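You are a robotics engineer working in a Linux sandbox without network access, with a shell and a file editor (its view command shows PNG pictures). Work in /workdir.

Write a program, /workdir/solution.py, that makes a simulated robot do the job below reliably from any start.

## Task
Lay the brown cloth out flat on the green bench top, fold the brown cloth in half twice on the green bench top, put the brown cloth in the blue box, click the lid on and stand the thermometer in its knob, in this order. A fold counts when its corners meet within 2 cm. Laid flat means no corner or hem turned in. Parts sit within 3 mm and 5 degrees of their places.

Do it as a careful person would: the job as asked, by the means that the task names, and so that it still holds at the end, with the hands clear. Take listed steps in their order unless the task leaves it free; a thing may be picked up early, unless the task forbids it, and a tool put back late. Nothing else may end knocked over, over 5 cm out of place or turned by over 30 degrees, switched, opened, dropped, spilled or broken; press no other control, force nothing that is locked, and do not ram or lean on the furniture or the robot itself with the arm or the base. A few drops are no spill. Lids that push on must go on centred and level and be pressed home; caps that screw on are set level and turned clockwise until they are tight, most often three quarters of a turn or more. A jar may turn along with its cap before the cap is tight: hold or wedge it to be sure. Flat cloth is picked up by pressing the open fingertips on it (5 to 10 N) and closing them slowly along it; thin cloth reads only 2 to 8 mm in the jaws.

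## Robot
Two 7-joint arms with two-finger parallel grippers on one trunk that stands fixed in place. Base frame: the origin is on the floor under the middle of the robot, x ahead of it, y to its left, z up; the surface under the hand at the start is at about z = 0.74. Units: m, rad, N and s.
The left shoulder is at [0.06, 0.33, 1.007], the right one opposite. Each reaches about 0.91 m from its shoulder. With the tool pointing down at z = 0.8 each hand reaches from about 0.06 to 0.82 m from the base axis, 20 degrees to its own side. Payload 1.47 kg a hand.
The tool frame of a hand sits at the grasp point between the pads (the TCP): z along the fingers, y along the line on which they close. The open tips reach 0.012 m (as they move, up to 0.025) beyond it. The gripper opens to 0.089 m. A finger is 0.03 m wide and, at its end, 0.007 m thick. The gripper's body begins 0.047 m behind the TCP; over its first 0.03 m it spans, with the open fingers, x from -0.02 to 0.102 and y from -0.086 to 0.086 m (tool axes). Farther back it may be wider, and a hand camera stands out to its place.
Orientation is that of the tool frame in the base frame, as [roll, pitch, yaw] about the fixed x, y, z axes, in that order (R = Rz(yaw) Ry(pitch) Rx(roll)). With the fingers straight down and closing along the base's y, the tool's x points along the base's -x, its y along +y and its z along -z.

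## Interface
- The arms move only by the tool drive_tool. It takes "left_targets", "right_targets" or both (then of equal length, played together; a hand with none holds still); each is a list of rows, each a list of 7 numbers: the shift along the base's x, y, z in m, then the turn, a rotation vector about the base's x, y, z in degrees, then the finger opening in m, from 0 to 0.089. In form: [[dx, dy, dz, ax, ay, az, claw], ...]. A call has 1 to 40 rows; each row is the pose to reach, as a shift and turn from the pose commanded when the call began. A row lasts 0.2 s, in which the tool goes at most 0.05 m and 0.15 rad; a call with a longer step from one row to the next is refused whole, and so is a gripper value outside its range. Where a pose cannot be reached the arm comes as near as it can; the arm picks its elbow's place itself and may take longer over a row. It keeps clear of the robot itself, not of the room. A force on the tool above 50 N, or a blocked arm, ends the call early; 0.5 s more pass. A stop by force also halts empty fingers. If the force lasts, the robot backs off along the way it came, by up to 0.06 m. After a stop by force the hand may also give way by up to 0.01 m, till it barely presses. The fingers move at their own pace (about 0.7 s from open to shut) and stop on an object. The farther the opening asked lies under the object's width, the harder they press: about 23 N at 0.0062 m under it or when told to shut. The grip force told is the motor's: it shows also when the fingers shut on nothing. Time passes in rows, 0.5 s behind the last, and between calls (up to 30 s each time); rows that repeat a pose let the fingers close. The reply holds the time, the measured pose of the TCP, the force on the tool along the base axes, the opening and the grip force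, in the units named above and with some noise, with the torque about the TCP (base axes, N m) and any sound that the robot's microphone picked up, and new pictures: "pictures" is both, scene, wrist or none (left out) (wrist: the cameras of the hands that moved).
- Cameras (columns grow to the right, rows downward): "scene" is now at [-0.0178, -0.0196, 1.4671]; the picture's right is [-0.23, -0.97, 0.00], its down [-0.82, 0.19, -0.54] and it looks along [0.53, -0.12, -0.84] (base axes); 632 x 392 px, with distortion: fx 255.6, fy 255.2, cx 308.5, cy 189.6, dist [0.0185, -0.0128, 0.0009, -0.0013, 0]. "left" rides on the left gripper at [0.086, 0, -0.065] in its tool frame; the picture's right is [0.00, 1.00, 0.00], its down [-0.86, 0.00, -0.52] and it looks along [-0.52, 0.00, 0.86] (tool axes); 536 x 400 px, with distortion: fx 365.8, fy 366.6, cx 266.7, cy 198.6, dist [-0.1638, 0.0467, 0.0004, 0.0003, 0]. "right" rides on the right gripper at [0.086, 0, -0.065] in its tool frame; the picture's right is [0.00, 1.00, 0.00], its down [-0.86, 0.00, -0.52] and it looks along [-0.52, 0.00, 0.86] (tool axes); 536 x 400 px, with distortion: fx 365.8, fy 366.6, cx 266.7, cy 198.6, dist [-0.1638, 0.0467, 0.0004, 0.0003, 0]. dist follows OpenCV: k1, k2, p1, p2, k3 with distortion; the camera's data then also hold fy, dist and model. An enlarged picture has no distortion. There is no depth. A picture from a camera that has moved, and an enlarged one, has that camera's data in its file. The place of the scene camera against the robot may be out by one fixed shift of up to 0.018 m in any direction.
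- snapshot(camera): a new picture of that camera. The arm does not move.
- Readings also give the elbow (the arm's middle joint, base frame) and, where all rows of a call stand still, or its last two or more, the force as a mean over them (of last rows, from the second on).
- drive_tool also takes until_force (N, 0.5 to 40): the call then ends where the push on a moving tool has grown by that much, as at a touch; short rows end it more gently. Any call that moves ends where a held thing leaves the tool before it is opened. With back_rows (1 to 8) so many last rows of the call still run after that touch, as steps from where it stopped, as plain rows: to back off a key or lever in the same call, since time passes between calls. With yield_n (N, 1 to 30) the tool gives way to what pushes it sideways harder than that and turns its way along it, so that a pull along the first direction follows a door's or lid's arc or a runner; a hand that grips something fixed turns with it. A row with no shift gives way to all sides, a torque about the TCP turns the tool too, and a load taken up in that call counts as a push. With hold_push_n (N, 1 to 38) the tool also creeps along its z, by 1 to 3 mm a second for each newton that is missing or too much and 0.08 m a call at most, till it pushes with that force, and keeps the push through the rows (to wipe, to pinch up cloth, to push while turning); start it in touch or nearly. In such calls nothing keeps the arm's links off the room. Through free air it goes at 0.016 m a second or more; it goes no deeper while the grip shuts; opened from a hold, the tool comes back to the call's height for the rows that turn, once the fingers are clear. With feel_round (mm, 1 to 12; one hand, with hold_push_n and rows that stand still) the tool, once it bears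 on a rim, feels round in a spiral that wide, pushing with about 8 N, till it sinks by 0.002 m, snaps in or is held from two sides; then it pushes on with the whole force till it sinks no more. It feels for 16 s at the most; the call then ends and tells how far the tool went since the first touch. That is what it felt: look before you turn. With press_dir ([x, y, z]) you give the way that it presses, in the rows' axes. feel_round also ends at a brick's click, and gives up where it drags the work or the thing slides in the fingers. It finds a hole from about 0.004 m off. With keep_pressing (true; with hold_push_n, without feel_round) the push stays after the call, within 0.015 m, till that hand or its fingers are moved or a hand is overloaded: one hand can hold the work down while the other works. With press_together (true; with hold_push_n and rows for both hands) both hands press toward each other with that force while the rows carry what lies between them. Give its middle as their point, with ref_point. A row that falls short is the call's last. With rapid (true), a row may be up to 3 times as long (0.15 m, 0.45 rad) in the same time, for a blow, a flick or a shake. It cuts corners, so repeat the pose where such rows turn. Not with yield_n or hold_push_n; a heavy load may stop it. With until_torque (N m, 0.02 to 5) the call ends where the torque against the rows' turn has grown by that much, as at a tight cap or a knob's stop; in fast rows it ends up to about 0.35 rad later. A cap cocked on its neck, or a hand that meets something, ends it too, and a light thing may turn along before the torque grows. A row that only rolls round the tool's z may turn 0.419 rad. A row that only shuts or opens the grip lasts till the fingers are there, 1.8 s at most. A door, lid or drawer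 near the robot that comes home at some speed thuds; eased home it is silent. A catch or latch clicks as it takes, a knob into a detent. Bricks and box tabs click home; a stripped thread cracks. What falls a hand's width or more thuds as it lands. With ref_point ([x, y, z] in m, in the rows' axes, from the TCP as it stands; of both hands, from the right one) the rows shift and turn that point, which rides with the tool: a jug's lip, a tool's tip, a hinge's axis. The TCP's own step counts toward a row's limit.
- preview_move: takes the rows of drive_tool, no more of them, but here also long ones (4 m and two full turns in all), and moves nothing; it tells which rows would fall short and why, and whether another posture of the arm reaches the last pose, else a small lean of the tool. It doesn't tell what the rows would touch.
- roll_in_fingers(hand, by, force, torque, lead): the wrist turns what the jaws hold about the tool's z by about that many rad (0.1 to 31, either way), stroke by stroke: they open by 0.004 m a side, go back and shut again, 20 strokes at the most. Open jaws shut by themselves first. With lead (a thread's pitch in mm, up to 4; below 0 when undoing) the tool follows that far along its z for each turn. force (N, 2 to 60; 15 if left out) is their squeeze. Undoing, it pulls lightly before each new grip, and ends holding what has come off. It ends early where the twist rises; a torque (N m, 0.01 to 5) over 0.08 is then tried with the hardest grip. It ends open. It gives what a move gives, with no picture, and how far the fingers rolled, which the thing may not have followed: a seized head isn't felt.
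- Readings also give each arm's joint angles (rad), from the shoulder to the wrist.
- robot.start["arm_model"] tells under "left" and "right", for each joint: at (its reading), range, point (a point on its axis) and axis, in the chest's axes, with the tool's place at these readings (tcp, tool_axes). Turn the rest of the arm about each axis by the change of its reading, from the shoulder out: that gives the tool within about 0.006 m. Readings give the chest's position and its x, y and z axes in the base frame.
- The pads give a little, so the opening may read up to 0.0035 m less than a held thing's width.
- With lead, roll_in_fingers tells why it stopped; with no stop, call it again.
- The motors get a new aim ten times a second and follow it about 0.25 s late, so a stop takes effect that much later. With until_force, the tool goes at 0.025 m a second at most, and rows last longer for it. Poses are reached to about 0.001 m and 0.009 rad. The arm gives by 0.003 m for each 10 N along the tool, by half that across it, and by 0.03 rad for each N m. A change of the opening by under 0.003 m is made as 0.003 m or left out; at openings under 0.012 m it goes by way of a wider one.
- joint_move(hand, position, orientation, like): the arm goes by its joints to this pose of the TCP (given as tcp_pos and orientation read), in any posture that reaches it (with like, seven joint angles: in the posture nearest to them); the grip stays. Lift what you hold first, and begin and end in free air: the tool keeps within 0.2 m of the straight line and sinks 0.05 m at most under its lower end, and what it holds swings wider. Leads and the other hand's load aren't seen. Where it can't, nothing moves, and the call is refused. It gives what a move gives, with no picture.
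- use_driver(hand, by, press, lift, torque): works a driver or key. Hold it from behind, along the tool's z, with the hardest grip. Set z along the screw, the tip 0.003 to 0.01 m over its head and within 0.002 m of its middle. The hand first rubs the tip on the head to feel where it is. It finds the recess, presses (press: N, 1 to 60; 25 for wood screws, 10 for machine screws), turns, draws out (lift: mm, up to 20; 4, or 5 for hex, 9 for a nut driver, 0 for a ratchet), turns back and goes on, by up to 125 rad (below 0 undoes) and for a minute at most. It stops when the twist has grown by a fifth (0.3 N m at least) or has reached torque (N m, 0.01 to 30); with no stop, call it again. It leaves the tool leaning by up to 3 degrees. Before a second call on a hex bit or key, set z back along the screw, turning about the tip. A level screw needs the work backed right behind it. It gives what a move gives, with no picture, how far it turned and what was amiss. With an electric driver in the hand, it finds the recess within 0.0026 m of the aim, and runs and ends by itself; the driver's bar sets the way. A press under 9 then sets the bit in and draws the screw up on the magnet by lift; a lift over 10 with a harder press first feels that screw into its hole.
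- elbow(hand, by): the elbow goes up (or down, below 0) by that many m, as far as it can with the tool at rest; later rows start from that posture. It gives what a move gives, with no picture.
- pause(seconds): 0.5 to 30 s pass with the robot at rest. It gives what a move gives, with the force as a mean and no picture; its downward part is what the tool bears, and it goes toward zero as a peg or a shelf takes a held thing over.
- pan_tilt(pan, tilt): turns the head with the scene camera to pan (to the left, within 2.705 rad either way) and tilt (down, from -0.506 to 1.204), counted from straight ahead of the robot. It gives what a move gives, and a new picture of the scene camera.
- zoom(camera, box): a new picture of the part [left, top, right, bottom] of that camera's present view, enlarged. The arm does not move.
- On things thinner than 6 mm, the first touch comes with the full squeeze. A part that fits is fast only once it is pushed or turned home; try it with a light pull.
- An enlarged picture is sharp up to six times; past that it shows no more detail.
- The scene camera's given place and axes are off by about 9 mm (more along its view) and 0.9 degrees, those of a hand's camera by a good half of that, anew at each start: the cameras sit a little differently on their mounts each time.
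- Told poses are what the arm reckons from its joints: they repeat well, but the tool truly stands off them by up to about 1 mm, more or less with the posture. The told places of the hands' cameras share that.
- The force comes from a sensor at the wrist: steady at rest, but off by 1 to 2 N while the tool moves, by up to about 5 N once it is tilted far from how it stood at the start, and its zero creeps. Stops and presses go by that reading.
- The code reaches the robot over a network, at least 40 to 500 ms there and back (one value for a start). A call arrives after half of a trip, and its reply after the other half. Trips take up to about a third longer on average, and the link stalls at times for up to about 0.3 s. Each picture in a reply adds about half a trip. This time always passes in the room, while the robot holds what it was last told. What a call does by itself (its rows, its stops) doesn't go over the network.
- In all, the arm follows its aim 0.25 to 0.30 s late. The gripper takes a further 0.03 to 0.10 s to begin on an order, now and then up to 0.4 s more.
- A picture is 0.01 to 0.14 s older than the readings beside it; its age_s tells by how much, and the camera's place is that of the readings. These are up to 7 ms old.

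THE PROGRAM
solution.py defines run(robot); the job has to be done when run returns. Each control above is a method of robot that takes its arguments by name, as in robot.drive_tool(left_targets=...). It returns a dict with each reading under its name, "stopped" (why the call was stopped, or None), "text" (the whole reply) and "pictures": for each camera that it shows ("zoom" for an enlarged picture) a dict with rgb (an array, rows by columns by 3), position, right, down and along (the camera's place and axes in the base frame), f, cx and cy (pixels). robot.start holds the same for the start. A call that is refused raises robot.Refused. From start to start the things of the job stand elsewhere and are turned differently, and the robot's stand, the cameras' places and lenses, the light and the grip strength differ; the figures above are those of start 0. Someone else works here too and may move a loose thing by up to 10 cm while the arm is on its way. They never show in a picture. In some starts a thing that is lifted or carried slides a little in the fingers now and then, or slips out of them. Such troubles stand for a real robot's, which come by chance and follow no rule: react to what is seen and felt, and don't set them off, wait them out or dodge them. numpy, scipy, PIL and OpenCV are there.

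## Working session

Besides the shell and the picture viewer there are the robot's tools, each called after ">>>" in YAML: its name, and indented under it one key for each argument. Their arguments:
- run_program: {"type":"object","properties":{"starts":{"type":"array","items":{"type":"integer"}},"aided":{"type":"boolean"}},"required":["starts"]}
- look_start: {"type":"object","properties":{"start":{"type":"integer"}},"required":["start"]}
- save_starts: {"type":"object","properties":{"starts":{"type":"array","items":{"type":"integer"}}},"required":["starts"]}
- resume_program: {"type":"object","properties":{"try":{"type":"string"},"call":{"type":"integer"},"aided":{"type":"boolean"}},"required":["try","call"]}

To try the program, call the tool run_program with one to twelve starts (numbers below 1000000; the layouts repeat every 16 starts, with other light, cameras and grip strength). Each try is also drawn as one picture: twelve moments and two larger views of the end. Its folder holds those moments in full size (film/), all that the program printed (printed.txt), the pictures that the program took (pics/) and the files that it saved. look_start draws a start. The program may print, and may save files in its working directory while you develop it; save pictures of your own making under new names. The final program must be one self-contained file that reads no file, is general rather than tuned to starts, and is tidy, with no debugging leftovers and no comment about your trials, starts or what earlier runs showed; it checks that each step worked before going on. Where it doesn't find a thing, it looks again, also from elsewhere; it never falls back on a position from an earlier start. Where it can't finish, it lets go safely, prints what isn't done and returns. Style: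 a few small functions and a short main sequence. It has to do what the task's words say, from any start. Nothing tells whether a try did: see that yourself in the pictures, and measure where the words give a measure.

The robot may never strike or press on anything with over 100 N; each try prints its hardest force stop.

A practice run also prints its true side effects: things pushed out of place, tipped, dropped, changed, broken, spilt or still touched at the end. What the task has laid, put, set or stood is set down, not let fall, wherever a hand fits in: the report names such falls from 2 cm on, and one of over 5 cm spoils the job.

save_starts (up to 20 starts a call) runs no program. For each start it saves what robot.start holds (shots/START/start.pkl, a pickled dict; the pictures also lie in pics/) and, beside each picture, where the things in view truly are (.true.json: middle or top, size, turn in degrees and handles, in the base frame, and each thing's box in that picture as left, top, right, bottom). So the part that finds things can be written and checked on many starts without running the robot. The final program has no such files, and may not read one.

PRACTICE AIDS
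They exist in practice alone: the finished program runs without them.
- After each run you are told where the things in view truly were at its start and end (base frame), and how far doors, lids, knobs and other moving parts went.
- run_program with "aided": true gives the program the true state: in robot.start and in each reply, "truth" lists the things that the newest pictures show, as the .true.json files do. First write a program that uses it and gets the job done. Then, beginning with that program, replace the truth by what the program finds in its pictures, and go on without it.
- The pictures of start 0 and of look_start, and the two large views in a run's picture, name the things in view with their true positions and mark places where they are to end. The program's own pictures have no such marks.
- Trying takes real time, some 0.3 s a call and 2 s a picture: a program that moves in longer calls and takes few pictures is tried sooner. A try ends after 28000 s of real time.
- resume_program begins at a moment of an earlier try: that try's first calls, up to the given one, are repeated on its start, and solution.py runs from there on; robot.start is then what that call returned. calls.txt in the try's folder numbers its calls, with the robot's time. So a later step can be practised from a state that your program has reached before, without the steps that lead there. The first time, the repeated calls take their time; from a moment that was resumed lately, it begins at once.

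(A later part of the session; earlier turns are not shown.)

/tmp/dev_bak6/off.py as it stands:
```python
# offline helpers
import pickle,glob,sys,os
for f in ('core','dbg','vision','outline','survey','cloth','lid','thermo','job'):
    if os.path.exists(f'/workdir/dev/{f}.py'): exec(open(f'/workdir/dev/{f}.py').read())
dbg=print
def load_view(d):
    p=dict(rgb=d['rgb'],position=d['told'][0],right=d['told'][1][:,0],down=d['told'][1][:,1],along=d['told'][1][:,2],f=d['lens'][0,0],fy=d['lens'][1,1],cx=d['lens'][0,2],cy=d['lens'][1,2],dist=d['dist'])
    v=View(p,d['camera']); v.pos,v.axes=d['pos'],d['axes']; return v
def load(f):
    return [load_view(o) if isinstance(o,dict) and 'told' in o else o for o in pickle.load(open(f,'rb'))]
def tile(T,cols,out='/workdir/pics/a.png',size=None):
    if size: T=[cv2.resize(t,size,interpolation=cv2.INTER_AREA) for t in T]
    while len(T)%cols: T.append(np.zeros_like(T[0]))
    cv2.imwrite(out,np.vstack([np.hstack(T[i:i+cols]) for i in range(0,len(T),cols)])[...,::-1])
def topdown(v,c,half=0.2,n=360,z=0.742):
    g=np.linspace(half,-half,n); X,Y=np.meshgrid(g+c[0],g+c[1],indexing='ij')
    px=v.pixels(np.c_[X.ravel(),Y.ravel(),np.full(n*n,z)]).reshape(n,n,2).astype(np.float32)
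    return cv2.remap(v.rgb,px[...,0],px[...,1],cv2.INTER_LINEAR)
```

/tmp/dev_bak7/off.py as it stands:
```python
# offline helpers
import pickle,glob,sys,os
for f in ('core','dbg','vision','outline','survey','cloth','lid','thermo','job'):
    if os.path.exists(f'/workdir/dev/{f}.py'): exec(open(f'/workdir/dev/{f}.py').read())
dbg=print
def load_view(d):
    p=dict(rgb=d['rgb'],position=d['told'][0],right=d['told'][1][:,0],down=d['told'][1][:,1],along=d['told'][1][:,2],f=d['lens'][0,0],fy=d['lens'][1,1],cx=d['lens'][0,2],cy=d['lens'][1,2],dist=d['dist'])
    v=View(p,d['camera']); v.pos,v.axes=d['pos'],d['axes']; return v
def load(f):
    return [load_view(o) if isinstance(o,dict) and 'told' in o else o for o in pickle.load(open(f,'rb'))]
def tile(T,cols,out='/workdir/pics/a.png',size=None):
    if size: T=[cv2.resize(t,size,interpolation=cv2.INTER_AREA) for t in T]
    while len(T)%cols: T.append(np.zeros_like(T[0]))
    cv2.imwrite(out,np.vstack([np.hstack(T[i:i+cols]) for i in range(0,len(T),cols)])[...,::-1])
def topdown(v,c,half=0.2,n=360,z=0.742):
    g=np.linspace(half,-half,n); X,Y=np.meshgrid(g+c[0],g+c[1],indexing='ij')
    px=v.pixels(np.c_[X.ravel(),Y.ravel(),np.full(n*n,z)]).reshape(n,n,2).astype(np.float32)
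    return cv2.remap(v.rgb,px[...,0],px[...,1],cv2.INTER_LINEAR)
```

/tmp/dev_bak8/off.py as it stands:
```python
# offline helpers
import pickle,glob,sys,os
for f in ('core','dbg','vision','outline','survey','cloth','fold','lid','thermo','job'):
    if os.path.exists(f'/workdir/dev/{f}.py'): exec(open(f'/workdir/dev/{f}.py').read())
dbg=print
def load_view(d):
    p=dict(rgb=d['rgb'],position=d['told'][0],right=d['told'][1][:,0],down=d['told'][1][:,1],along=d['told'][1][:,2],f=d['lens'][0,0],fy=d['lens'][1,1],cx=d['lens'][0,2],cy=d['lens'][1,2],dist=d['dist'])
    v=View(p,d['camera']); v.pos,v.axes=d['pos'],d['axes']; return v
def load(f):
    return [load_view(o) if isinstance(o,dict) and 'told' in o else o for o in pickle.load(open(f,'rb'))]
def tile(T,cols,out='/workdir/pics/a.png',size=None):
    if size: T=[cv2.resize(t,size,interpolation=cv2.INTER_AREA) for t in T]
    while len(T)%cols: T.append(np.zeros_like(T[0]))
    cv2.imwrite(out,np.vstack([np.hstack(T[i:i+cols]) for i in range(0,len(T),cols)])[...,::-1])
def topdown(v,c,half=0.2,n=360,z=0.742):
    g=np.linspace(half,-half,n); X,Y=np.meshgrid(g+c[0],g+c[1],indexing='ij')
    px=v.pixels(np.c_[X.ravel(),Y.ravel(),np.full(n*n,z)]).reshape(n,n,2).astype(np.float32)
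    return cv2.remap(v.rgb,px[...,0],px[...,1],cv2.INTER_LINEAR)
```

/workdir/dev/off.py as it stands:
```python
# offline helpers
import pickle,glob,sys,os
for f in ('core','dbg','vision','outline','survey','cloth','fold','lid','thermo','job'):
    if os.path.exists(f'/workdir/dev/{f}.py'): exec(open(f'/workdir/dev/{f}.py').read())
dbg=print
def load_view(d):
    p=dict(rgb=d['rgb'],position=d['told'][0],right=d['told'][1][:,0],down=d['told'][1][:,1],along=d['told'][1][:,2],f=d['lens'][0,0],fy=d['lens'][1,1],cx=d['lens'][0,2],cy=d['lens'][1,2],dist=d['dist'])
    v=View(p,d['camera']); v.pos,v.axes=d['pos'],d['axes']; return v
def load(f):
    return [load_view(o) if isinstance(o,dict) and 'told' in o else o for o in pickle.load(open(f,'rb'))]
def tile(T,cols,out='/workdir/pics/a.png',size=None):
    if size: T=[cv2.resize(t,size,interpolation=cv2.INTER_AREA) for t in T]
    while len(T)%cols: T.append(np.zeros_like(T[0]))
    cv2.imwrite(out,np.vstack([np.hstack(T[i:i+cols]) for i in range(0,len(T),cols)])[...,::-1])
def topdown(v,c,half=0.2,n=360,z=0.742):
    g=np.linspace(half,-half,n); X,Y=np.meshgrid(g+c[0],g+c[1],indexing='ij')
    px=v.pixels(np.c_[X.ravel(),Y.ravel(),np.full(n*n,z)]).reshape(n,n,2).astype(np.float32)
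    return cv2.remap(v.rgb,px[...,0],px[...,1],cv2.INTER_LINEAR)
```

>>> run_program:
  starts: [0,1,2,3,4,5,6,7,8,9,10,11]
  aided: true

```text
start 0: the program ran to its end; ended at 367 s after 167 calls; force stops 0; side effects: none; picture: runs/051_start0/film.png
truly, at the start (base frame, m): brown cloth middle [0.44, -0.105, 0.758], its own corners [[0.477, -0.031, 0.741], [0.545, -0.1, 0.742], [0.331, -0.171, 0.741], [0.345, 0.009, 0.742]], 33% lying open; green bench top top [0.6, -0.1, 0.74], turned -90.0 degrees; blue box top [0.47, -0.425, 0.798], turned -90.0 degrees; thermometer middle [0.311, 0.16, 0.76], turned 68.0 degrees; white lid middle [0.599, 0.144, 0.76], turned 70.0 degrees; blue box middle [0.47, -0.425, 0.791], turned -90.0 degrees; thermometer stand middle [0.33, 0.225, 0.758], turned -90.0 degrees
truly, at the end (base frame, m): brown cloth middle [0.496, -0.044, 0.744], its own corners [[0.32, -0.016, 0.741], [0.589, -0.06, 0.741], [0.668, -0.172, 0.745], [0.344, -0.171, 0.741]], 68% lying open; green bench top top [0.6, -0.1, 0.74], turned -90.0 degrees; blue box top [0.47, -0.425, 0.798], turned -90.0 degrees; thermometer middle [0.311, 0.16, 0.76], turned 68.0 degrees; white lid middle [0.599, 0.285, 0.76], turned 90.0 degrees; blue box middle [0.47, -0.425, 0.791], turned -90.0 degrees; thermometer stand middle [0.33, 0.225, 0.758], turned -90.0 degrees
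Trouble: the cloth does not come out neat

start 1: the program ran to its end; ended at 360 s after 178 calls; force stops 0; side effects: none; picture: runs/051_start1/film.png
truly, at the start (base frame, m): brown cloth middle [0.533, 0.068, 0.755], its own corners [[0.577, 0.116, 0.741], [0.644, 0.084, 0.744], [0.451, -0.044, 0.741], [0.462, 0.175, 0.742]], 37% lying open; green bench top top [0.65, 0.05, 0.74], turned -90.0 degrees; blue box top [0.52, -0.275, 0.798], turned -90.0 degrees; thermometer middle [0.434, 0.282, 0.76], turned -84.0 degrees; white lid middle [0.706, 0.415, 0.76], turned -58.0 degrees; blue box middle [0.52, -0.275, 0.791], turned -90.0 degrees; thermometer stand middle [0.386, 0.375, 0.758], turned -94.0 degrees
truly, at the end (base frame, m): brown cloth middle [0.509, 0.094, 0.743], its own corners [[0.347, -0.059, 0.745], [0.357, 0.207, 0.741], [0.673, 0.194, 0.741], [0.611, -0.066, 0.741]], 83% lying open; green bench top top [0.65, 0.05, 0.74], turned -90.0 degrees; blue box top [0.52, -0.275, 0.798], turned -90.0 degrees; thermometer middle [0.494, 0.38, 0.76], turned -165.0 degrees; white lid middle [0.746, 0.438, 0.76], turned -90.0 degrees; thermometer stand middle [0.386, 0.375, 0.758], turned -94.0 degrees; blue box middle [0.52, -0.275, 0.791], turned -90.0 degrees
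Trouble: the knob does not look as it should
Trouble: the cloth does not come out neat

start 2: the program ran to its end; ended at 358 s after 166 calls; force stops 0; side effects: none; picture: runs/051_start2/film.png
truly, at the start (base frame, m): brown cloth middle [0.513, -0.011, 0.757], its own corners [[0.579, 0.024, 0.741], [0.617, -0.043, 0.747], [0.4, -0.076, 0.741], [0.486, 0.124, 0.741]], 35% lying open; green bench top top [0.7, 0.05, 0.74], turned -90.0 degrees; blue box top [0.57, -0.275, 0.798], turned -90.0 degrees; thermometer middle [0.541, 0.241, 0.76], turned -147.0 degrees; white lid middle [0.756, 0.336, 0.76], turned 8.0 degrees; blue box middle [0.57, -0.275, 0.791], turned -90.0 degrees; thermometer stand middle [0.43, 0.375, 0.758], turned -90.0 degrees
truly, at the end (base frame, m): brown cloth middle [0.552, 0.07, 0.742], its own corners [[0.704, 0.237, 0.75], [0.718, -0.077, 0.747], [0.399, -0.101, 0.744], [0.388, 0.219, 0.741]], 97% lying open; green bench top top [0.7, 0.05, 0.74], turned -90.0 degrees; blue box top [0.57, -0.275, 0.798], turned -90.0 degrees; thermometer middle [0.54, 0.377, 0.76], turned 134.0 degrees; white lid middle [0.736, 0.436, 0.76], turned 0.0 degrees; thermometer stand middle [0.43, 0.375, 0.758], turned -90.0 degrees; blue box middle [0.57, -0.275, 0.791], turned -90.0 degrees
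Trouble: the cloth does not come out neat

start 3: the program ran to its end; ended at 312 s after 148 calls; force stops 0; side effects: none; picture: runs/051_start3/film.png
truly, at the start (base frame, m): brown cloth middle [0.485, 0.02, 0.756], its own corners [[0.538, 0.059, 0.741], [0.59, 0.013, 0.741], [0.404, -0.063, 0.741], [0.453, 0.128, 0.742]], 29% lying open; green bench top top [0.65, 0.05, 0.74], turned -90.0 degrees; blue box top [0.52, -0.275, 0.798], turned -90.0 degrees; thermometer middle [0.421, 0.217, 0.76], turned 108.0 degrees; white lid middle [0.707, 0.322, 0.76], turned 110.0 degrees; thermometer stand middle [0.38, 0.375, 0.758], turned -90.0 degrees; blue box middle [0.52, -0.275, 0.791], turned -90.0 degrees
truly, at the end (base frame, m): brown cloth middle [0.524, -0.258, 0.807], its own corners [[0.595, -0.35, 0.807], [0.601, -0.355, 0.803], [0.6, -0.352, 0.799], [0.567, -0.167, 0.852]], 27% lying open; green bench top top [0.65, 0.05, 0.74], turned -90.0 degrees; blue box top [0.52, -0.275, 0.798], turned -90.0 degrees; thermometer middle [0.481, 0.378, 0.76], turned 27.0 degrees; white lid middle [0.707, 0.444, 0.76], turned 90.0 degrees; thermometer stand middle [0.38, 0.375, 0.758], turned -90.0 degrees; blue box middle [0.52, -0.275, 0.791], turned -90.0 degrees

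start 4: the program ran to its end; ended at 379 s after 170 calls; force stops 0; side effects: none; picture: runs/051_start4/film.png
truly, at the start (base frame, m): brown cloth middle [0.487, -0.034, 0.757], its own corners [[0.529, 0.016, 0.741], [0.589, -0.031, 0.741], [0.406, -0.157, 0.742], [0.424, 0.081, 0.742]], 33% lying open; green bench top top [0.6, 0.0, 0.74], turned -90.0 degrees; blue box top [0.47, -0.325, 0.798], turned -90.0 degrees; thermometer middle [0.302, 0.284, 0.768], turned 79.0 degrees; white lid middle [0.588, 0.375, 0.76], turned 116.0 degrees; thermometer stand middle [0.324, 0.321, 0.758], turned -111.0 degrees; blue box middle [0.47, -0.325, 0.791], turned -90.0 degrees
truly, at the end (base frame, m): brown cloth middle [0.48, 0.021, 0.743], its own corners [[0.315, -0.052, 0.743], [0.64, -0.054, 0.741], [0.64, -0.057, 0.748], [0.323, -0.052, 0.759]], 50% lying open; green bench top top [0.6, 0.0, 0.74], turned -90.0 degrees; blue box top [0.47, -0.325, 0.798], turned -90.0 degrees; thermometer middle [0.302, 0.284, 0.768], turned 79.0 degrees; white lid middle [0.558, 0.458, 0.76], turned 116.0 degrees; blue box middle [0.47, -0.325, 0.791], turned -90.0 degrees; thermometer stand middle [0.324, 0.321, 0.758], turned -111.0 degrees
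Trouble: the knob is not where it was looked for
Trouble: the cloth does not come out neat

start 5: the program ran to its end; ended at 289 s after 141 calls; force stops 0; side effects: none; picture: runs/051_start5/film.png
truly, at the start (base frame, m): brown cloth middle [0.443, -0.038, 0.755], its own corners [[0.5, 0.003, 0.741], [0.547, -0.057, 0.749], [0.336, -0.086, 0.741], [0.395, 0.085, 0.742]], 30% lying open; green bench top top [0.6, 0.0, 0.74], turned -90.0 degrees; blue box top [0.47, -0.325, 0.798], turned -90.0 degrees; thermometer middle [0.325, 0.114, 0.76], turned 130.0 degrees; white lid middle [0.54, 0.387, 0.76], turned 111.0 degrees; thermometer stand middle [0.309, 0.218, 0.758], turned -95.0 degrees; blue box middle [0.47, -0.325, 0.791], turned -90.0 degrees
truly, at the end (base frame, m): brown cloth middle [0.475, -0.311, 0.807], its own corners [[0.401, -0.412, 0.813], [0.387, -0.411, 0.801], [0.384, -0.406, 0.803], [0.513, -0.218, 0.83]], 30% lying open; green bench top top [0.6, 0.0, 0.74], turned -90.0 degrees; blue box top [0.47, -0.325, 0.798], turned -90.0 degrees; thermometer middle [0.325, 0.333, 0.76], turned 50.0 degrees; white lid middle [0.567, 0.444, 0.76], turned 113.0 degrees; blue box middle [0.47, -0.325, 0.791], turned -90.0 degrees; thermometer stand middle [0.309, 0.218, 0.758], turned -95.0 degrees
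Trouble: the knob does not look as it should

start 6: the program ran to its end; ended at 224 s after 118 calls; force stops 0; side effects: none; picture: runs/051_start6/film.png
truly, at the start (base frame, m): brown cloth middle [0.515, 0.082, 0.756], its own corners [[0.569, 0.121, 0.741], [0.618, 0.088, 0.752], [0.45, -0.022, 0.741], [0.506, 0.191, 0.742]], 33% lying open; green bench top top [0.65, 0.05, 0.74], turned -90.0 degrees; blue box top [0.52, -0.275, 0.798], turned -90.0 degrees; thermometer middle [0.492, 0.308, 0.76], turned 58.0 degrees; white lid middle [0.773, 0.264, 0.76], turned -107.0 degrees; blue box middle [0.52, -0.275, 0.791], turned -90.0 degrees; thermometer stand middle [0.38, 0.375, 0.758], turned -90.0 degrees
truly, at the end (base frame, m): brown cloth middle [0.532, -0.277, 0.806], its own corners [[0.597, -0.369, 0.805], [0.593, -0.36, 0.801], [0.588, -0.358, 0.8], [0.594, -0.365, 0.812]], 24% lying open; green bench top top [0.65, 0.05, 0.74], turned -90.0 degrees; blue box top [0.52, -0.275, 0.798], turned -90.0 degrees; thermometer middle [0.492, 0.308, 0.76], turned 58.0 degrees; white lid middle [0.734, 0.442, 0.76], turned -90.0 degrees; thermometer stand middle [0.38, 0.375, 0.758], turned -90.0 degrees; blue box middle [0.52, -0.275, 0.791], turned -90.0 degrees

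start 7: the program ran to its end; ended at 381 s after 163 calls; force stops 0; side effects: none; picture: runs/051_start7/film.png
truly, at the start (base frame, m): brown cloth middle [0.442, 0.07, 0.758], its own corners [[0.457, 0.14, 0.741], [0.532, 0.1, 0.741], [0.34, -0.013, 0.741], [0.354, 0.171, 0.742]], 31% lying open; green bench top top [0.6, 0.05, 0.74], turned -90.0 degrees; blue box top [0.47, -0.275, 0.798], turned -90.0 degrees; thermometer middle [0.291, 0.289, 0.76], turned -15.0 degrees; white lid middle [0.652, 0.374, 0.76], turned 45.0 degrees; blue box middle [0.47, -0.275, 0.791], turned -90.0 degrees; thermometer stand middle [0.341, 0.375, 0.758], turned -81.0 degrees
truly, at the end (base frame, m): 
Trouble: the knob is not where it was looked for
Trouble: the cloth does not come out neat

start 8: the program ran to its end; ended at 339 s after 148 calls; force stops 0; side effects: none; picture: runs/051_start8/film.png
truly, at the start (base frame, m): brown cloth middle [0.397, 0.034, 0.757], its own corners [[0.457, 0.062, 0.741], [0.497, -0.005, 0.743], [0.279, 0.01, 0.741], [0.369, 0.16, 0.742]], 31% lying open; green bench top top [0.55, 0.05, 0.74], turned -90.0 degrees; blue box top [0.42, -0.275, 0.798], turned -90.0 degrees; thermometer middle [0.298, 0.465, 0.76], turned 0.0 degrees; white lid middle [0.584, 0.379, 0.76], turned -17.0 degrees; blue box middle [0.42, -0.275, 0.791], turned -90.0 degrees; thermometer stand middle [0.28, 0.375, 0.758], turned -90.0 degrees
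truly, at the end (base frame, m): brown cloth middle [0.518, 0.07, 0.742], its own corners [[0.381, -0.101, 0.754], [0.354, 0.217, 0.743], [0.663, 0.238, 0.742], [0.686, -0.078, 0.741]], 93% lying open; green bench top top [0.55, 0.05, 0.74], turned -90.0 degrees; blue box top [0.42, -0.275, 0.798], turned -90.0 degrees; thermometer middle [0.298, 0.465, 0.76], turned 0.0 degrees; white lid middle [0.585, 0.438, 0.76], turned 0.0 degrees; thermometer stand middle [0.28, 0.375, 0.758], turned -90.0 degrees; blue box middle [0.42, -0.275, 0.791], turned -90.0 degrees
Trouble: the cloth does not come out neat

start 9: the program ran to its end; ended at 373 s after 160 calls; force stops 0; side effects: none; picture: runs/051_start9/film.png
truly, at the start (base frame, m): brown cloth middle [0.428, 0.004, 0.756], its own corners [[0.463, 0.061, 0.741], [0.537, 0.034, 0.744], [0.334, -0.088, 0.743], [0.336, 0.098, 0.742]], 32% lying open; green bench top top [0.6, 0.05, 0.74], turned -90.0 degrees; blue box top [0.47, -0.275, 0.798], turned -90.0 degrees; thermometer middle [0.362, 0.386, 0.768], turned -112.0 degrees; white lid middle [0.626, 0.288, 0.76], turned 164.0 degrees; blue box middle [0.47, -0.275, 0.791], turned -90.0 degrees; thermometer stand middle [0.372, 0.415, 0.758], turned -94.0 degrees
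truly, at the end (base frame, m): brown cloth middle [0.395, 0.05, 0.745], its own corners [[0.313, -0.031, 0.75], [0.322, -0.03, 0.746], [0.322, -0.024, 0.741], [0.324, -0.02, 0.752]], 26% lying open; green bench top top [0.6, 0.05, 0.74], turned -90.0 degrees; blue box top [0.47, -0.275, 0.798], turned -90.0 degrees; thermometer middle [0.362, 0.386, 0.768], turned -112.0 degrees; white lid middle [0.625, 0.449, 0.76], turned 180.0 degrees; thermometer stand middle [0.372, 0.415, 0.758], turned -94.0 degrees; blue box middle [0.47, -0.275, 0.791], turned -90.0 degrees
Trouble: the cloth does not come out neat

start 10: the program ran to its end; ended at 363 s after 155 calls; force stops 0; side effects: none; picture: runs/051_start10/film.png
truly, at the start (base frame, m): brown cloth middle [0.505, 0.051, 0.755], its own corners [[0.572, 0.099, 0.743], [0.612, 0.021, 0.743], [0.38, -0.008, 0.744], [0.436, 0.173, 0.742]], 33% lying open; green bench top top [0.65, 0.05, 0.74], turned -90.0 degrees; blue box top [0.52, -0.275, 0.798], turned -90.0 degrees; thermometer middle [0.445, 0.469, 0.76], turned -170.0 degrees; white lid middle [0.701, 0.223, 0.76], turned 80.0 degrees; thermometer stand middle [0.38, 0.375, 0.758], turned -90.0 degrees; blue box middle [0.52, -0.275, 0.791], turned -90.0 degrees
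truly, at the end (base frame, m): brown cloth middle [0.511, 0.09, 0.743], its own corners [[0.649, 0.021, 0.741], [0.668, 0.229, 0.754], [0.35, 0.245, 0.741], [0.375, -0.072, 0.748]], 86% lying open; green bench top top [0.65, 0.05, 0.74], turned -90.0 degrees; blue box top [0.52, -0.275, 0.798], turned -90.0 degrees; thermometer middle [0.445, 0.469, 0.76], turned -170.0 degrees; white lid middle [0.721, 0.443, 0.76], turned 81.0 degrees; thermometer stand middle [0.38, 0.375, 0.758], turned -90.0 degrees; blue box middle [0.52, -0.275, 0.791], turned -90.0 degrees
Trouble: the cloth does not come out neat

start 11: the program ran to its end; ended at 334 s after 166 calls; force stops 0; side effects: none; picture: runs/051_start11/film.png
truly, at the start (base frame, m): brown cloth middle [0.58, 0.005, 0.756], its own corners [[0.616, 0.06, 0.741], [0.668, 0.025, 0.741], [0.488, -0.059, 0.741], [0.506, 0.12, 0.742]], 31% lying open; green bench top top [0.7, 0.0, 0.74], turned -90.0 degrees; blue box top [0.57, -0.325, 0.798], turned -90.0 degrees; thermometer middle [0.431, 0.18, 0.76], turned 160.0 degrees; white lid middle [0.677, 0.335, 0.76], turned 147.0 degrees; blue box middle [0.57, -0.325, 0.791], turned -90.0 degrees; thermometer stand middle [0.43, 0.325, 0.758], turned -90.0 degrees
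truly, at the end (base frame, m): brown cloth middle [0.572, -0.342, 0.803], its own corners [[0.492, -0.409, 0.812], [0.481, -0.407, 0.801], [0.48, -0.408, 0.799], [0.502, -0.395, 0.799]], 27% lying open; green bench top top [0.7, 0.0, 0.74], turned -90.0 degrees; blue box top [0.57, -0.325, 0.798], turned -90.0 degrees; thermometer middle [0.494, 0.399, 0.76], turned -36.0 degrees; white lid middle [0.676, 0.394, 0.76], turned 180.0 degrees; thermometer stand middle [0.43, 0.325, 0.758], turned -90.0 degrees; blue box middle [0.57, -0.325, 0.791], turned -90.0 degrees
Trouble: the thermometer does not look as it should
Trouble: a move was cut short: stopped in row 12 (left hand): the held thing left the tool; the commanded pose is now the measured one
```

```bash
cd /workdir; grep -H FAILED runs/051_*/log.txt | cut -c1-150; python3 folds.py 051; ROWS=1 python3 /tmp/seq.py 11 175 $(for s in 0 1 2 3 4 5 6 7 8 9 10 11; do echo 051_start$s; done)
```

```text
runs/051_start0/log.txt:FAILED the cloth does not come out neat
runs/051_start1/log.txt:FAILED the knob does not look as it should
runs/051_start1/log.txt:FAILED the cloth does not come out neat
runs/051_start10/log.txt:FAILED the cloth has slipped out of the fingers
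runs/051_start10/log.txt:FAILED the cloth does not come out neat
runs/051_start11/log.txt:FAILED the thermometer does not look as it should
runs/051_start11/log.txt:FAILED a move was cut short: stopped in row 12 (left hand): the held thing left the tool; the commanded pose is now the measu
runs/051_start2/log.txt:FAILED the cloth has slipped out of the fingers
runs/051_start2/log.txt:FAILED the cloth does not come out neat
runs/051_start4/log.txt:FAILED the knob is not where it was looked for
runs/051_start4/log.txt:FAILED the cloth does not come out neat
runs/051_start5/log.txt:FAILED the knob does not look as it should
runs/051_start7/log.txt:FAILED the knob is not where it was looked for
runs/051_start7/log.txt:FAILED the cloth has slipped out of the fingers
runs/051_start7/log.txt:FAILED the cloth does not come out neat
runs/051_start8/log.txt:FAILED the cloth does not come out neat
runs/051_start9/log.txt:FAILED the cloth does not come out neat
051_3   fold1 2.8/2.8 2.8/2.8>None  top-bottom (near,far): out   6   6 along  -5 -12  z   0   2   1   6  3D   8  14
051_3   fold2 2.8/3.1 2.8/2.8>None  x   6  -4  -4   2 | y   2   1  -3   0 | z   6   8   2   0  3D 13 2D 12 {slean=3.2, rock=4
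051_3   box   3.7 3.7>None  x   4  10   9 -24 | y -44 -49 -46 139 | z   8   4   0  53  3D 197 2D 191 {grip=end
051_4   fold1 5.2/2.3 2.3/2.3>None  top-bottom (near,far): out  -1   3 along   8   1  z   2  18   0   7  3D  18   8
051_5   fold1 2.9/2.9 2.9/2.9>None  top-bottom (near,far): out  -2   6 along   2  -9  z   2  22   2   8  3D  20  12
051_5   fold2 3.1/3.9 2.3/2.3>None  x   4  -1  -3   0 | y   8  -2  -4  -2 | z  12   7   5   0  3D 16 2D 14 {slean=3.2, rock=4
051_5   box   4.4 3.9>None  x -20 -34 -37  92 | y -50 -49 -44 144 | z  12   0   2  29  3D 232 2D 230 {grip=corner, bite4=0.045
051_6   fold1 6.4/5.1 1.9/2.6>None  top-bottom (near,far): out   2  -5 along   1   0  z   0   4   0   0  3D   5   5
051_6   fold2 3.2/4.8 3.2/4.8>None  x  -2   3   0  -1 | y  -2   2  -2   1 | z  11  14   4   0  3D 15 2D 6 {
051_6   box   3.5 3.5>None  x   4   1   0  -5 | y  -6  -2   3   5 | z   5  12   1   0  3D 15 2D 14 {grip=end
051_9   fold1 5.3/3.2 2.3/2.7>None  top-bottom (near,far): out  -1   8 along   2   1  z   0  13   0   2  3D  13   8
051_9   fold2 10.1/2.7 9.7/2.7>None  x   4  -7   2   2 | y   6  -5  -4   2 | z  11   9   5   0  3D 16 2D 16 {slean=3.2, rock=4
051_11  fold1 2.5/3.1 2.5/2.8>None  top-bottom (near,far): out   5   4 along  -4  -7  z   0   1   0  13  3D   6  16
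051_11  fold2 2.0/4.8 2.0/2.0>None  x   9  -3  -6  -1 | y   2  -1  -2   2 | z  10   3   1   0  3D 18 2D 16 {slean=3.2, rock=4
051_11  box   3.9 3.9>None  x   3  -8  -9  13 | y  -4  -2  -3  10 | z  13   2   0   0  3D 26 2D 26 {grip=corner, bite4=0.045
```

View /workdir/pics/a.png

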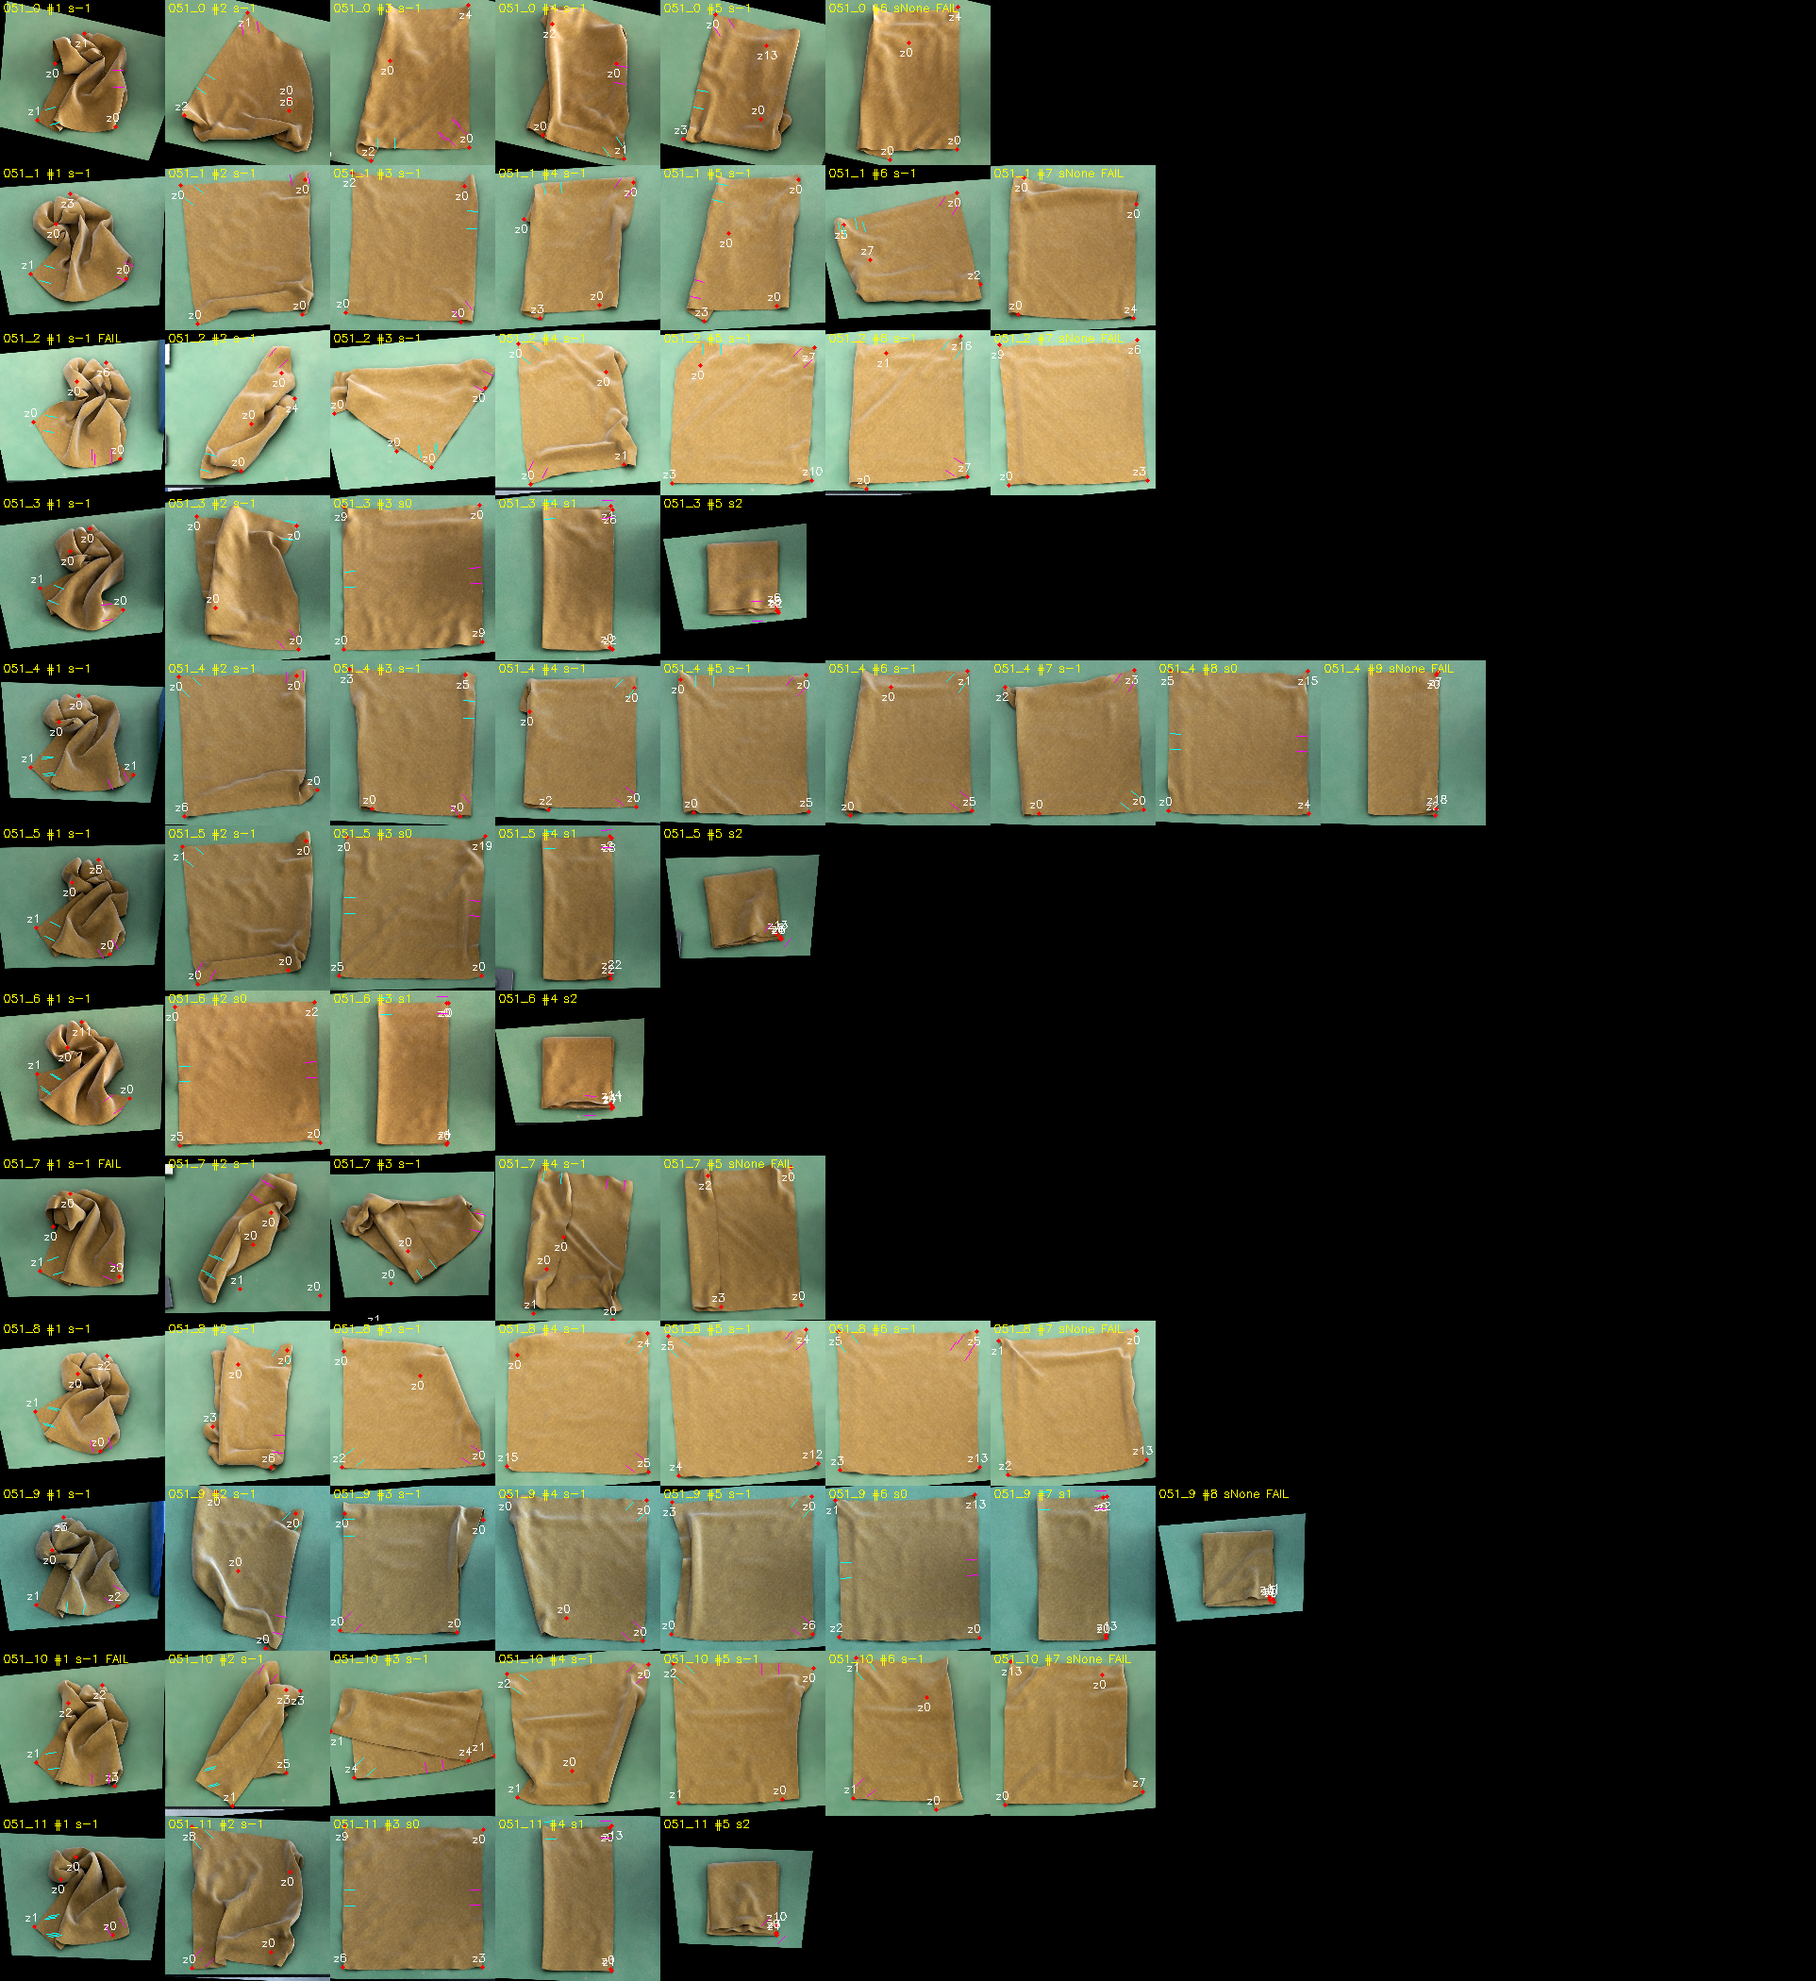

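```bash
cd /workdir && for s in 2 7 10; do echo == $s; awk '/STAGE/{n++} n==1' runs/051_start$s/log.txt | grep -E "TAKE|pinch<|through|tauten|FAILED" | cut -c1-215 | head -16; done; for s in 1 4 5 7; do echo == $s; grep -B5 -m1 FAILED runs/051_start$s/log.txt | cut -c1-220; done
```

```text
== 2
   TAKE {'left': (array([0.4809, 0.0871]), 0.036, 59), 'right': (array([ 0.399 , -0.0356]), 0.04, -15)} False
[61] go<pinch<spread_once  t=84.4 | l [0.4809, 0.0869, 0.7709] y80 l[0, 0] F[0.3, 0.1, 0.1] w0.0356
[62] press<pinch<spread_once  t=86.4 | l [0.4823, 0.0863, 0.7664] y81 l[0, 0] F[0.0, 0.8, 7.1] w0.0356
[63] press<pinch<spread_once  t=90.0 | l [0.4831, 0.086, 0.7665] y80 l[0, 0] F[0.0, -0.3, 8.1] w0.002
[64] pinch<spread_once<pack_cloth  t=91.2 | l [0.4808, 0.0871, 0.7817] y80 l[0, 0] F[0.0, -0.2, 0.0] w0.002
[67] go<pinch<spread_once  t=98.1 | r [0.3995, -0.036, 0.7708] y1 l[0, 0] F[0.0, 0.5, 0.2] w0.0404
[68] press<pinch<spread_once  t=100.1 | r [0.3999, -0.0354, 0.7678] y1 l[0, 0] F[-1.3, -0.4, 8.1] w0.0408
[69] press<pinch<spread_once  t=103.1 | r [0.4008, -0.0355, 0.7681] y0 l[0, 0] F[-0.5, -1.4, 7.4] w0.0
[70] pinch<spread_once<pack_cloth  t=104.3 | r [0.3992, -0.0359, 0.7835] y0 l[0, 0] F[0.3, 0.1, -0.1] w0.0
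[71] go<pinch<spread_once  t=105.8 | r [0.4103, -0.0326, 0.7699] y1 l[0, 0] F[-0.2, 0.2, 0.2] w0.046
[72] press<pinch<spread_once  t=107.8 | r [0.4122, -0.0318, 0.7659] y1 l[0, 0] F[-0.1, -1.8, 9.2] w0.0464
[73] press<pinch<spread_once  t=115.4 | r [0.4128, -0.03, 0.7688] y1 l[0, 1] F[0.3, 0.3, 9.9] w0.0064
[74] pinch<spread_once<pack_cloth  t=116.6 | r [0.4103, -0.033, 0.7826] y1 l[0, 0] F[0.0, 0.1, 0.0] w0.002
[75] go<through<lay_out  t=118.6 | l [0.4816, 0.0895, 0.8843] y80 l[-5, -10] F[-0.1, -0.1, -0.3] w0.0016 | r [0.4091, -0.0352, 0.8847] y1 l[6, 10] F[0.0, 0.3, -0.3] w0.002
[76] tauten<lay_out<spread_once  t=120.4 | l [0.4903, 0.1034, 0.8846] y80 l[-1, -2] F[-0.9, -1.3, 0.0] w0.0012 | r [0.4, -0.0497, 0.8857] y1 l[2, 2] F[0.8, 1.6, 0.0] w0.002 stopped in row 5 (right hand): FORCE
[77] go<through<lift  t=125.3 | l [0.7253, 0.1727, 1.0797] y140 l[17, -6] F[0.1, -0.1, -0.5] w0.0008 | r [0.7291, -0.0103, 1.0743] y-14 l[31, 17] F[-0.4, 0.6, -0.5] w0.002
== 7
   TAKE {'left': (array([0.3645, 0.135 ]), 0.036, 28), 'right': (array([0.3523, 0.0073]), 0.036, -12)} False
[72] go<pinch<spread_once  t=114.9 | l [0.3646, 0.1347, 0.7697] y109 l[0, 0] F[-0.3, -0.1, 0.2] w0.0355
[73] press<pinch<spread_once  t=117.2 | l [0.366, 0.1341, 0.7664] y109 l[0, 0] F[-1.5, 1.3, 9.0] w0.0358
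[74] press<pinch<spread_once  t=124.6 | l [0.3658, 0.1335, 0.7667] y109 l[0, 0] F[-0.2, 0.6, 7.8] w0.0026
[75] pinch<spread_once<pack_cloth  t=126.1 | l [0.3646, 0.1354, 0.782] y109 l[0, 0] F[-0.1, -0.5, 0.0] w0.0026
[78] go<pinch<spread_once  t=136.2 | r [0.3534, 0.0072, 0.77] y-292 l[0, 0] F[0.0, -0.1, 0.4] w0.0349
[79] press<pinch<spread_once  t=138.5 | r [0.3545, 0.0077, 0.7667] y-292 l[1, 0] F[-0.1, -1.8, 8.7] w0.0355
[80] press<pinch<spread_once  t=142.4 | r [0.3547, 0.0077, 0.7675] y-292 l[0, 1] F[1.0, -0.6, 8.2] w0.0045
[81] pinch<spread_once<pack_cloth  t=143.8 | r [0.3526, 0.0067, 0.7835] y-292 l[0, 0] F[0.1, -0.1, -0.1] w0.0045
[82] go<through<lay_out  t=146.1 | l [0.3646, 0.1396, 0.884] y109 l[-1, -14] F[-0.2, -0.3, 0.9] w0.0026 | r [0.3521, 0.0031, 0.8846] y-292 l[1, 13] F[0.0, 0.0, 0.1] w0.0045
[83] tauten<lay_out<spread_once  t=148.1 | l [0.3679, 0.1647, 0.885] y109 l[0, 0] F[-0.2, -0.9, -0.1] w0.0019 | r [0.3506, -0.023, 0.885] y-292 l[0, 0] F[0.1, 0.5, 0.0] w0.0045
[84] go<through<lift  t=153.4 | l [0.7361, 0.1779, 1.0791] y137 l[20, -5] F[-0.4, 0.0, 0.5] w0.0019 | r [0.7314, -0.0157, 1.0751] y-304 l[31, 15] F[0.2, 0.0, -0.5] w0.0045
[85] tauten<lay_out<spread_once  t=155.1 | l [0.7367, 0.1864, 1.0774] y137 l[19, -4] F[-0.2, -0.1, 1.0] w0.0006 | r [0.7323, -0.0241, 1.0768] y-305 l[30, 14] F[0.5, -0.8, -0.3] w0.0045 stopped in row 4 (left hand): 
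[86] go<through<lay  t=161.3 | l [0.3838, 0.1812, 0.7779] y137 l[0, 0] F[0.0, -0.1, 0.2] w0.0006 | r [0.385, -0.0154, 0.7762] y-304 l[0, 0] F[-0.1, -0.2, 0.3] w0.0045
FAILED the cloth has slipped out of the fingers
[89] go<through<trail_out  t=175.0 | r [0.4032, 0.1857, 0.8386] y-304 l[4, 2] F[-0.1, -0.1, 0.2] w0.0045
== 10
   TAKE {'left': (array([0.4388, 0.1358]), 0.036, 42), 'right': (array([0.3968, 0.0255]), 0.04, -13)} False
[44] go<pinch<spread_once  t=65.0 | l [0.439, 0.1363, 0.7699] y98 l[0, 0] F[0.0, 0.4, -0.1] w0.036
[45] press<pinch<spread_once  t=67.2 | l [0.4404, 0.1348, 0.7664] y98 l[0, 0] F[-0.6, 0.0, 6.4] w0.036
[46] press<pinch<spread_once  t=75.0 | l [0.4405, 0.1348, 0.7666] y97 l[0, 0] F[-0.8, 0.2, 6.6] w0.0028
[47] pinch<spread_once<pack_cloth  t=76.4 | l [0.4389, 0.136, 0.7834] y97 l[0, 0] F[0.3, 0.2, 0.0] w0.0024
[50] go<pinch<spread_once  t=83.9 | r [0.3972, 0.0253, 0.7698] y-2 l[0, 0] F[0.1, 0.1, 0.0] w0.0395
[51] press<pinch<spread_once  t=86.2 | r [0.3982, 0.0264, 0.7657] y-2 l[0, 0] F[-0.6, -0.8, 7.7] w0.0395
[52] press<pinch<spread_once  t=94.6 | r [0.3981, 0.0271, 0.7665] y-2 l[1, 0] F[0.6, 0.7, 8.1] w0.0038
[53] pinch<spread_once<pack_cloth  t=96.0 | r [0.3966, 0.0255, 0.7808] y-2 l[0, 0] F[0.4, 0.3, -0.1] w0.0024
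[54] go<through<lay_out  t=98.3 | l [0.4409, 0.1402, 0.8837] y97 l[-6, -15] F[0.1, -0.1, 0.1] w0.0024 | r [0.3951, 0.0206, 0.8839] y-2 l[6, 15] F[0.2, 0.2, 0.0] w0.0024
[55] tauten<lay_out<spread_once  t=100.5 | l [0.452, 0.1692, 0.8852] y98 l[0, 0] F[0.0, -0.1, 0.1] w0.0 | r [0.3843, -0.009, 0.8848] y-2 l[0, 0] F[0.3, 0.2, -0.1] w0.0024 stopped in row 7 (left hand): the held thing
[56] go<through<lift  t=105.5 | l [0.7369, 0.1796, 1.0786] y140 l[20, -4] F[0.1, 0.0, -0.1] w0.0 | r [0.732, -0.0142, 1.0762] y-15 l[31, 15] F[0.0, 0.6, 0.0] w0.0024
FAILED the cloth has slipped out of the fingers
[59] go<through<trail_out  t=117.9 | r [0.358, 0.2351, 0.7806] y-15 l[0, 0] F[0.3, -0.2, 0.2] w0.0024
== 1
   FIT stand [ 0.383   0.3713 86.5418] 0.62 ([0.386, 0.375, 0.758], -94.0, 0)
[42] look<search<small_things snapshot t=57.2 taken
[43] go<seize<take_lid  t=61.6 | l [0.7063, 0.4121, 0.9248] y123 l[-1, 0] F[0.1, 0.2, -0.7] w0.06
[44] go<look_from<seize  t=63.3 | l [0.7064, 0.4136, 0.8285] y122 l[0, 0] F[0.3, 0.0, 0.1] w0.06
   KNOB [0.7371 0.3851] 3.02 ([0.746, 0.358, 0.76], -58.0, 0)
FAILED the knob does not look as it should
== 4
[24] zoom<find<search zoom t=28.1 4.44 times
   FIT stand [ 0.3217  0.3185 68.752 ] 1.30 ([0.324, 0.321, 0.758], -111.0, 0)
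[25] look<search<small_things snapshot t=28.1 taken
[26] go<seize<take_lid  t=32.2 | l [0.5876, 0.3739, 0.9236] y116 l[0, 0] F[0.3, -0.4, -0.7] w0.0605
[27] go<look_from<seize  t=33.9 | l [0.5874, 0.3752, 0.8284] y117 l[0, 0] F[-0.3, -0.2, 0.0] w0.0605
FAILED the knob is not where it was looked for
== 5
   FIT stand [ 0.3064  0.2164 85.4993] 0.51 ([0.309, 0.218, 0.758], -95.0, 0)
[41] look<search<small_things snapshot t=51.2 taken
[42] go<seize<take_lid  t=54.5 | l [0.5398, 0.3866, 0.9244] y111 l[0, 0] F[0.1, -0.1, -0.2] w0.0595
[43] go<look_from<seize  t=56.2 | l [0.5384, 0.3865, 0.8281] y112 l[0, 0] F[-0.2, 0.1, -0.3] w0.0595
   KNOB [0.5561 0.412 ] 3.09 ([0.567, 0.444, 0.76], 113.0, 0)
FAILED the knob does not look as it should
== 7
[41] zoom<find<search zoom t=65.6 4.94 times
   FIT stand [ 0.3388  0.3746 98.4928] 0.20 ([0.341, 0.375, 0.758], -81.0, 0)
[42] look<search<small_things snapshot t=65.6 taken
[43] go<seize<take_lid  t=72.0 | l [0.6518, 0.3754, 0.9255] y135 l[0, 0] F[0.1, -0.1, 0.0] w0.0595
[44] go<look_from<seize  t=74.6 | l [0.6521, 0.3735, 0.8276] y135 l[0, 0] F[0.1, -0.3, 0.1] w0.0595
FAILED the knob is not where it was looked for
```

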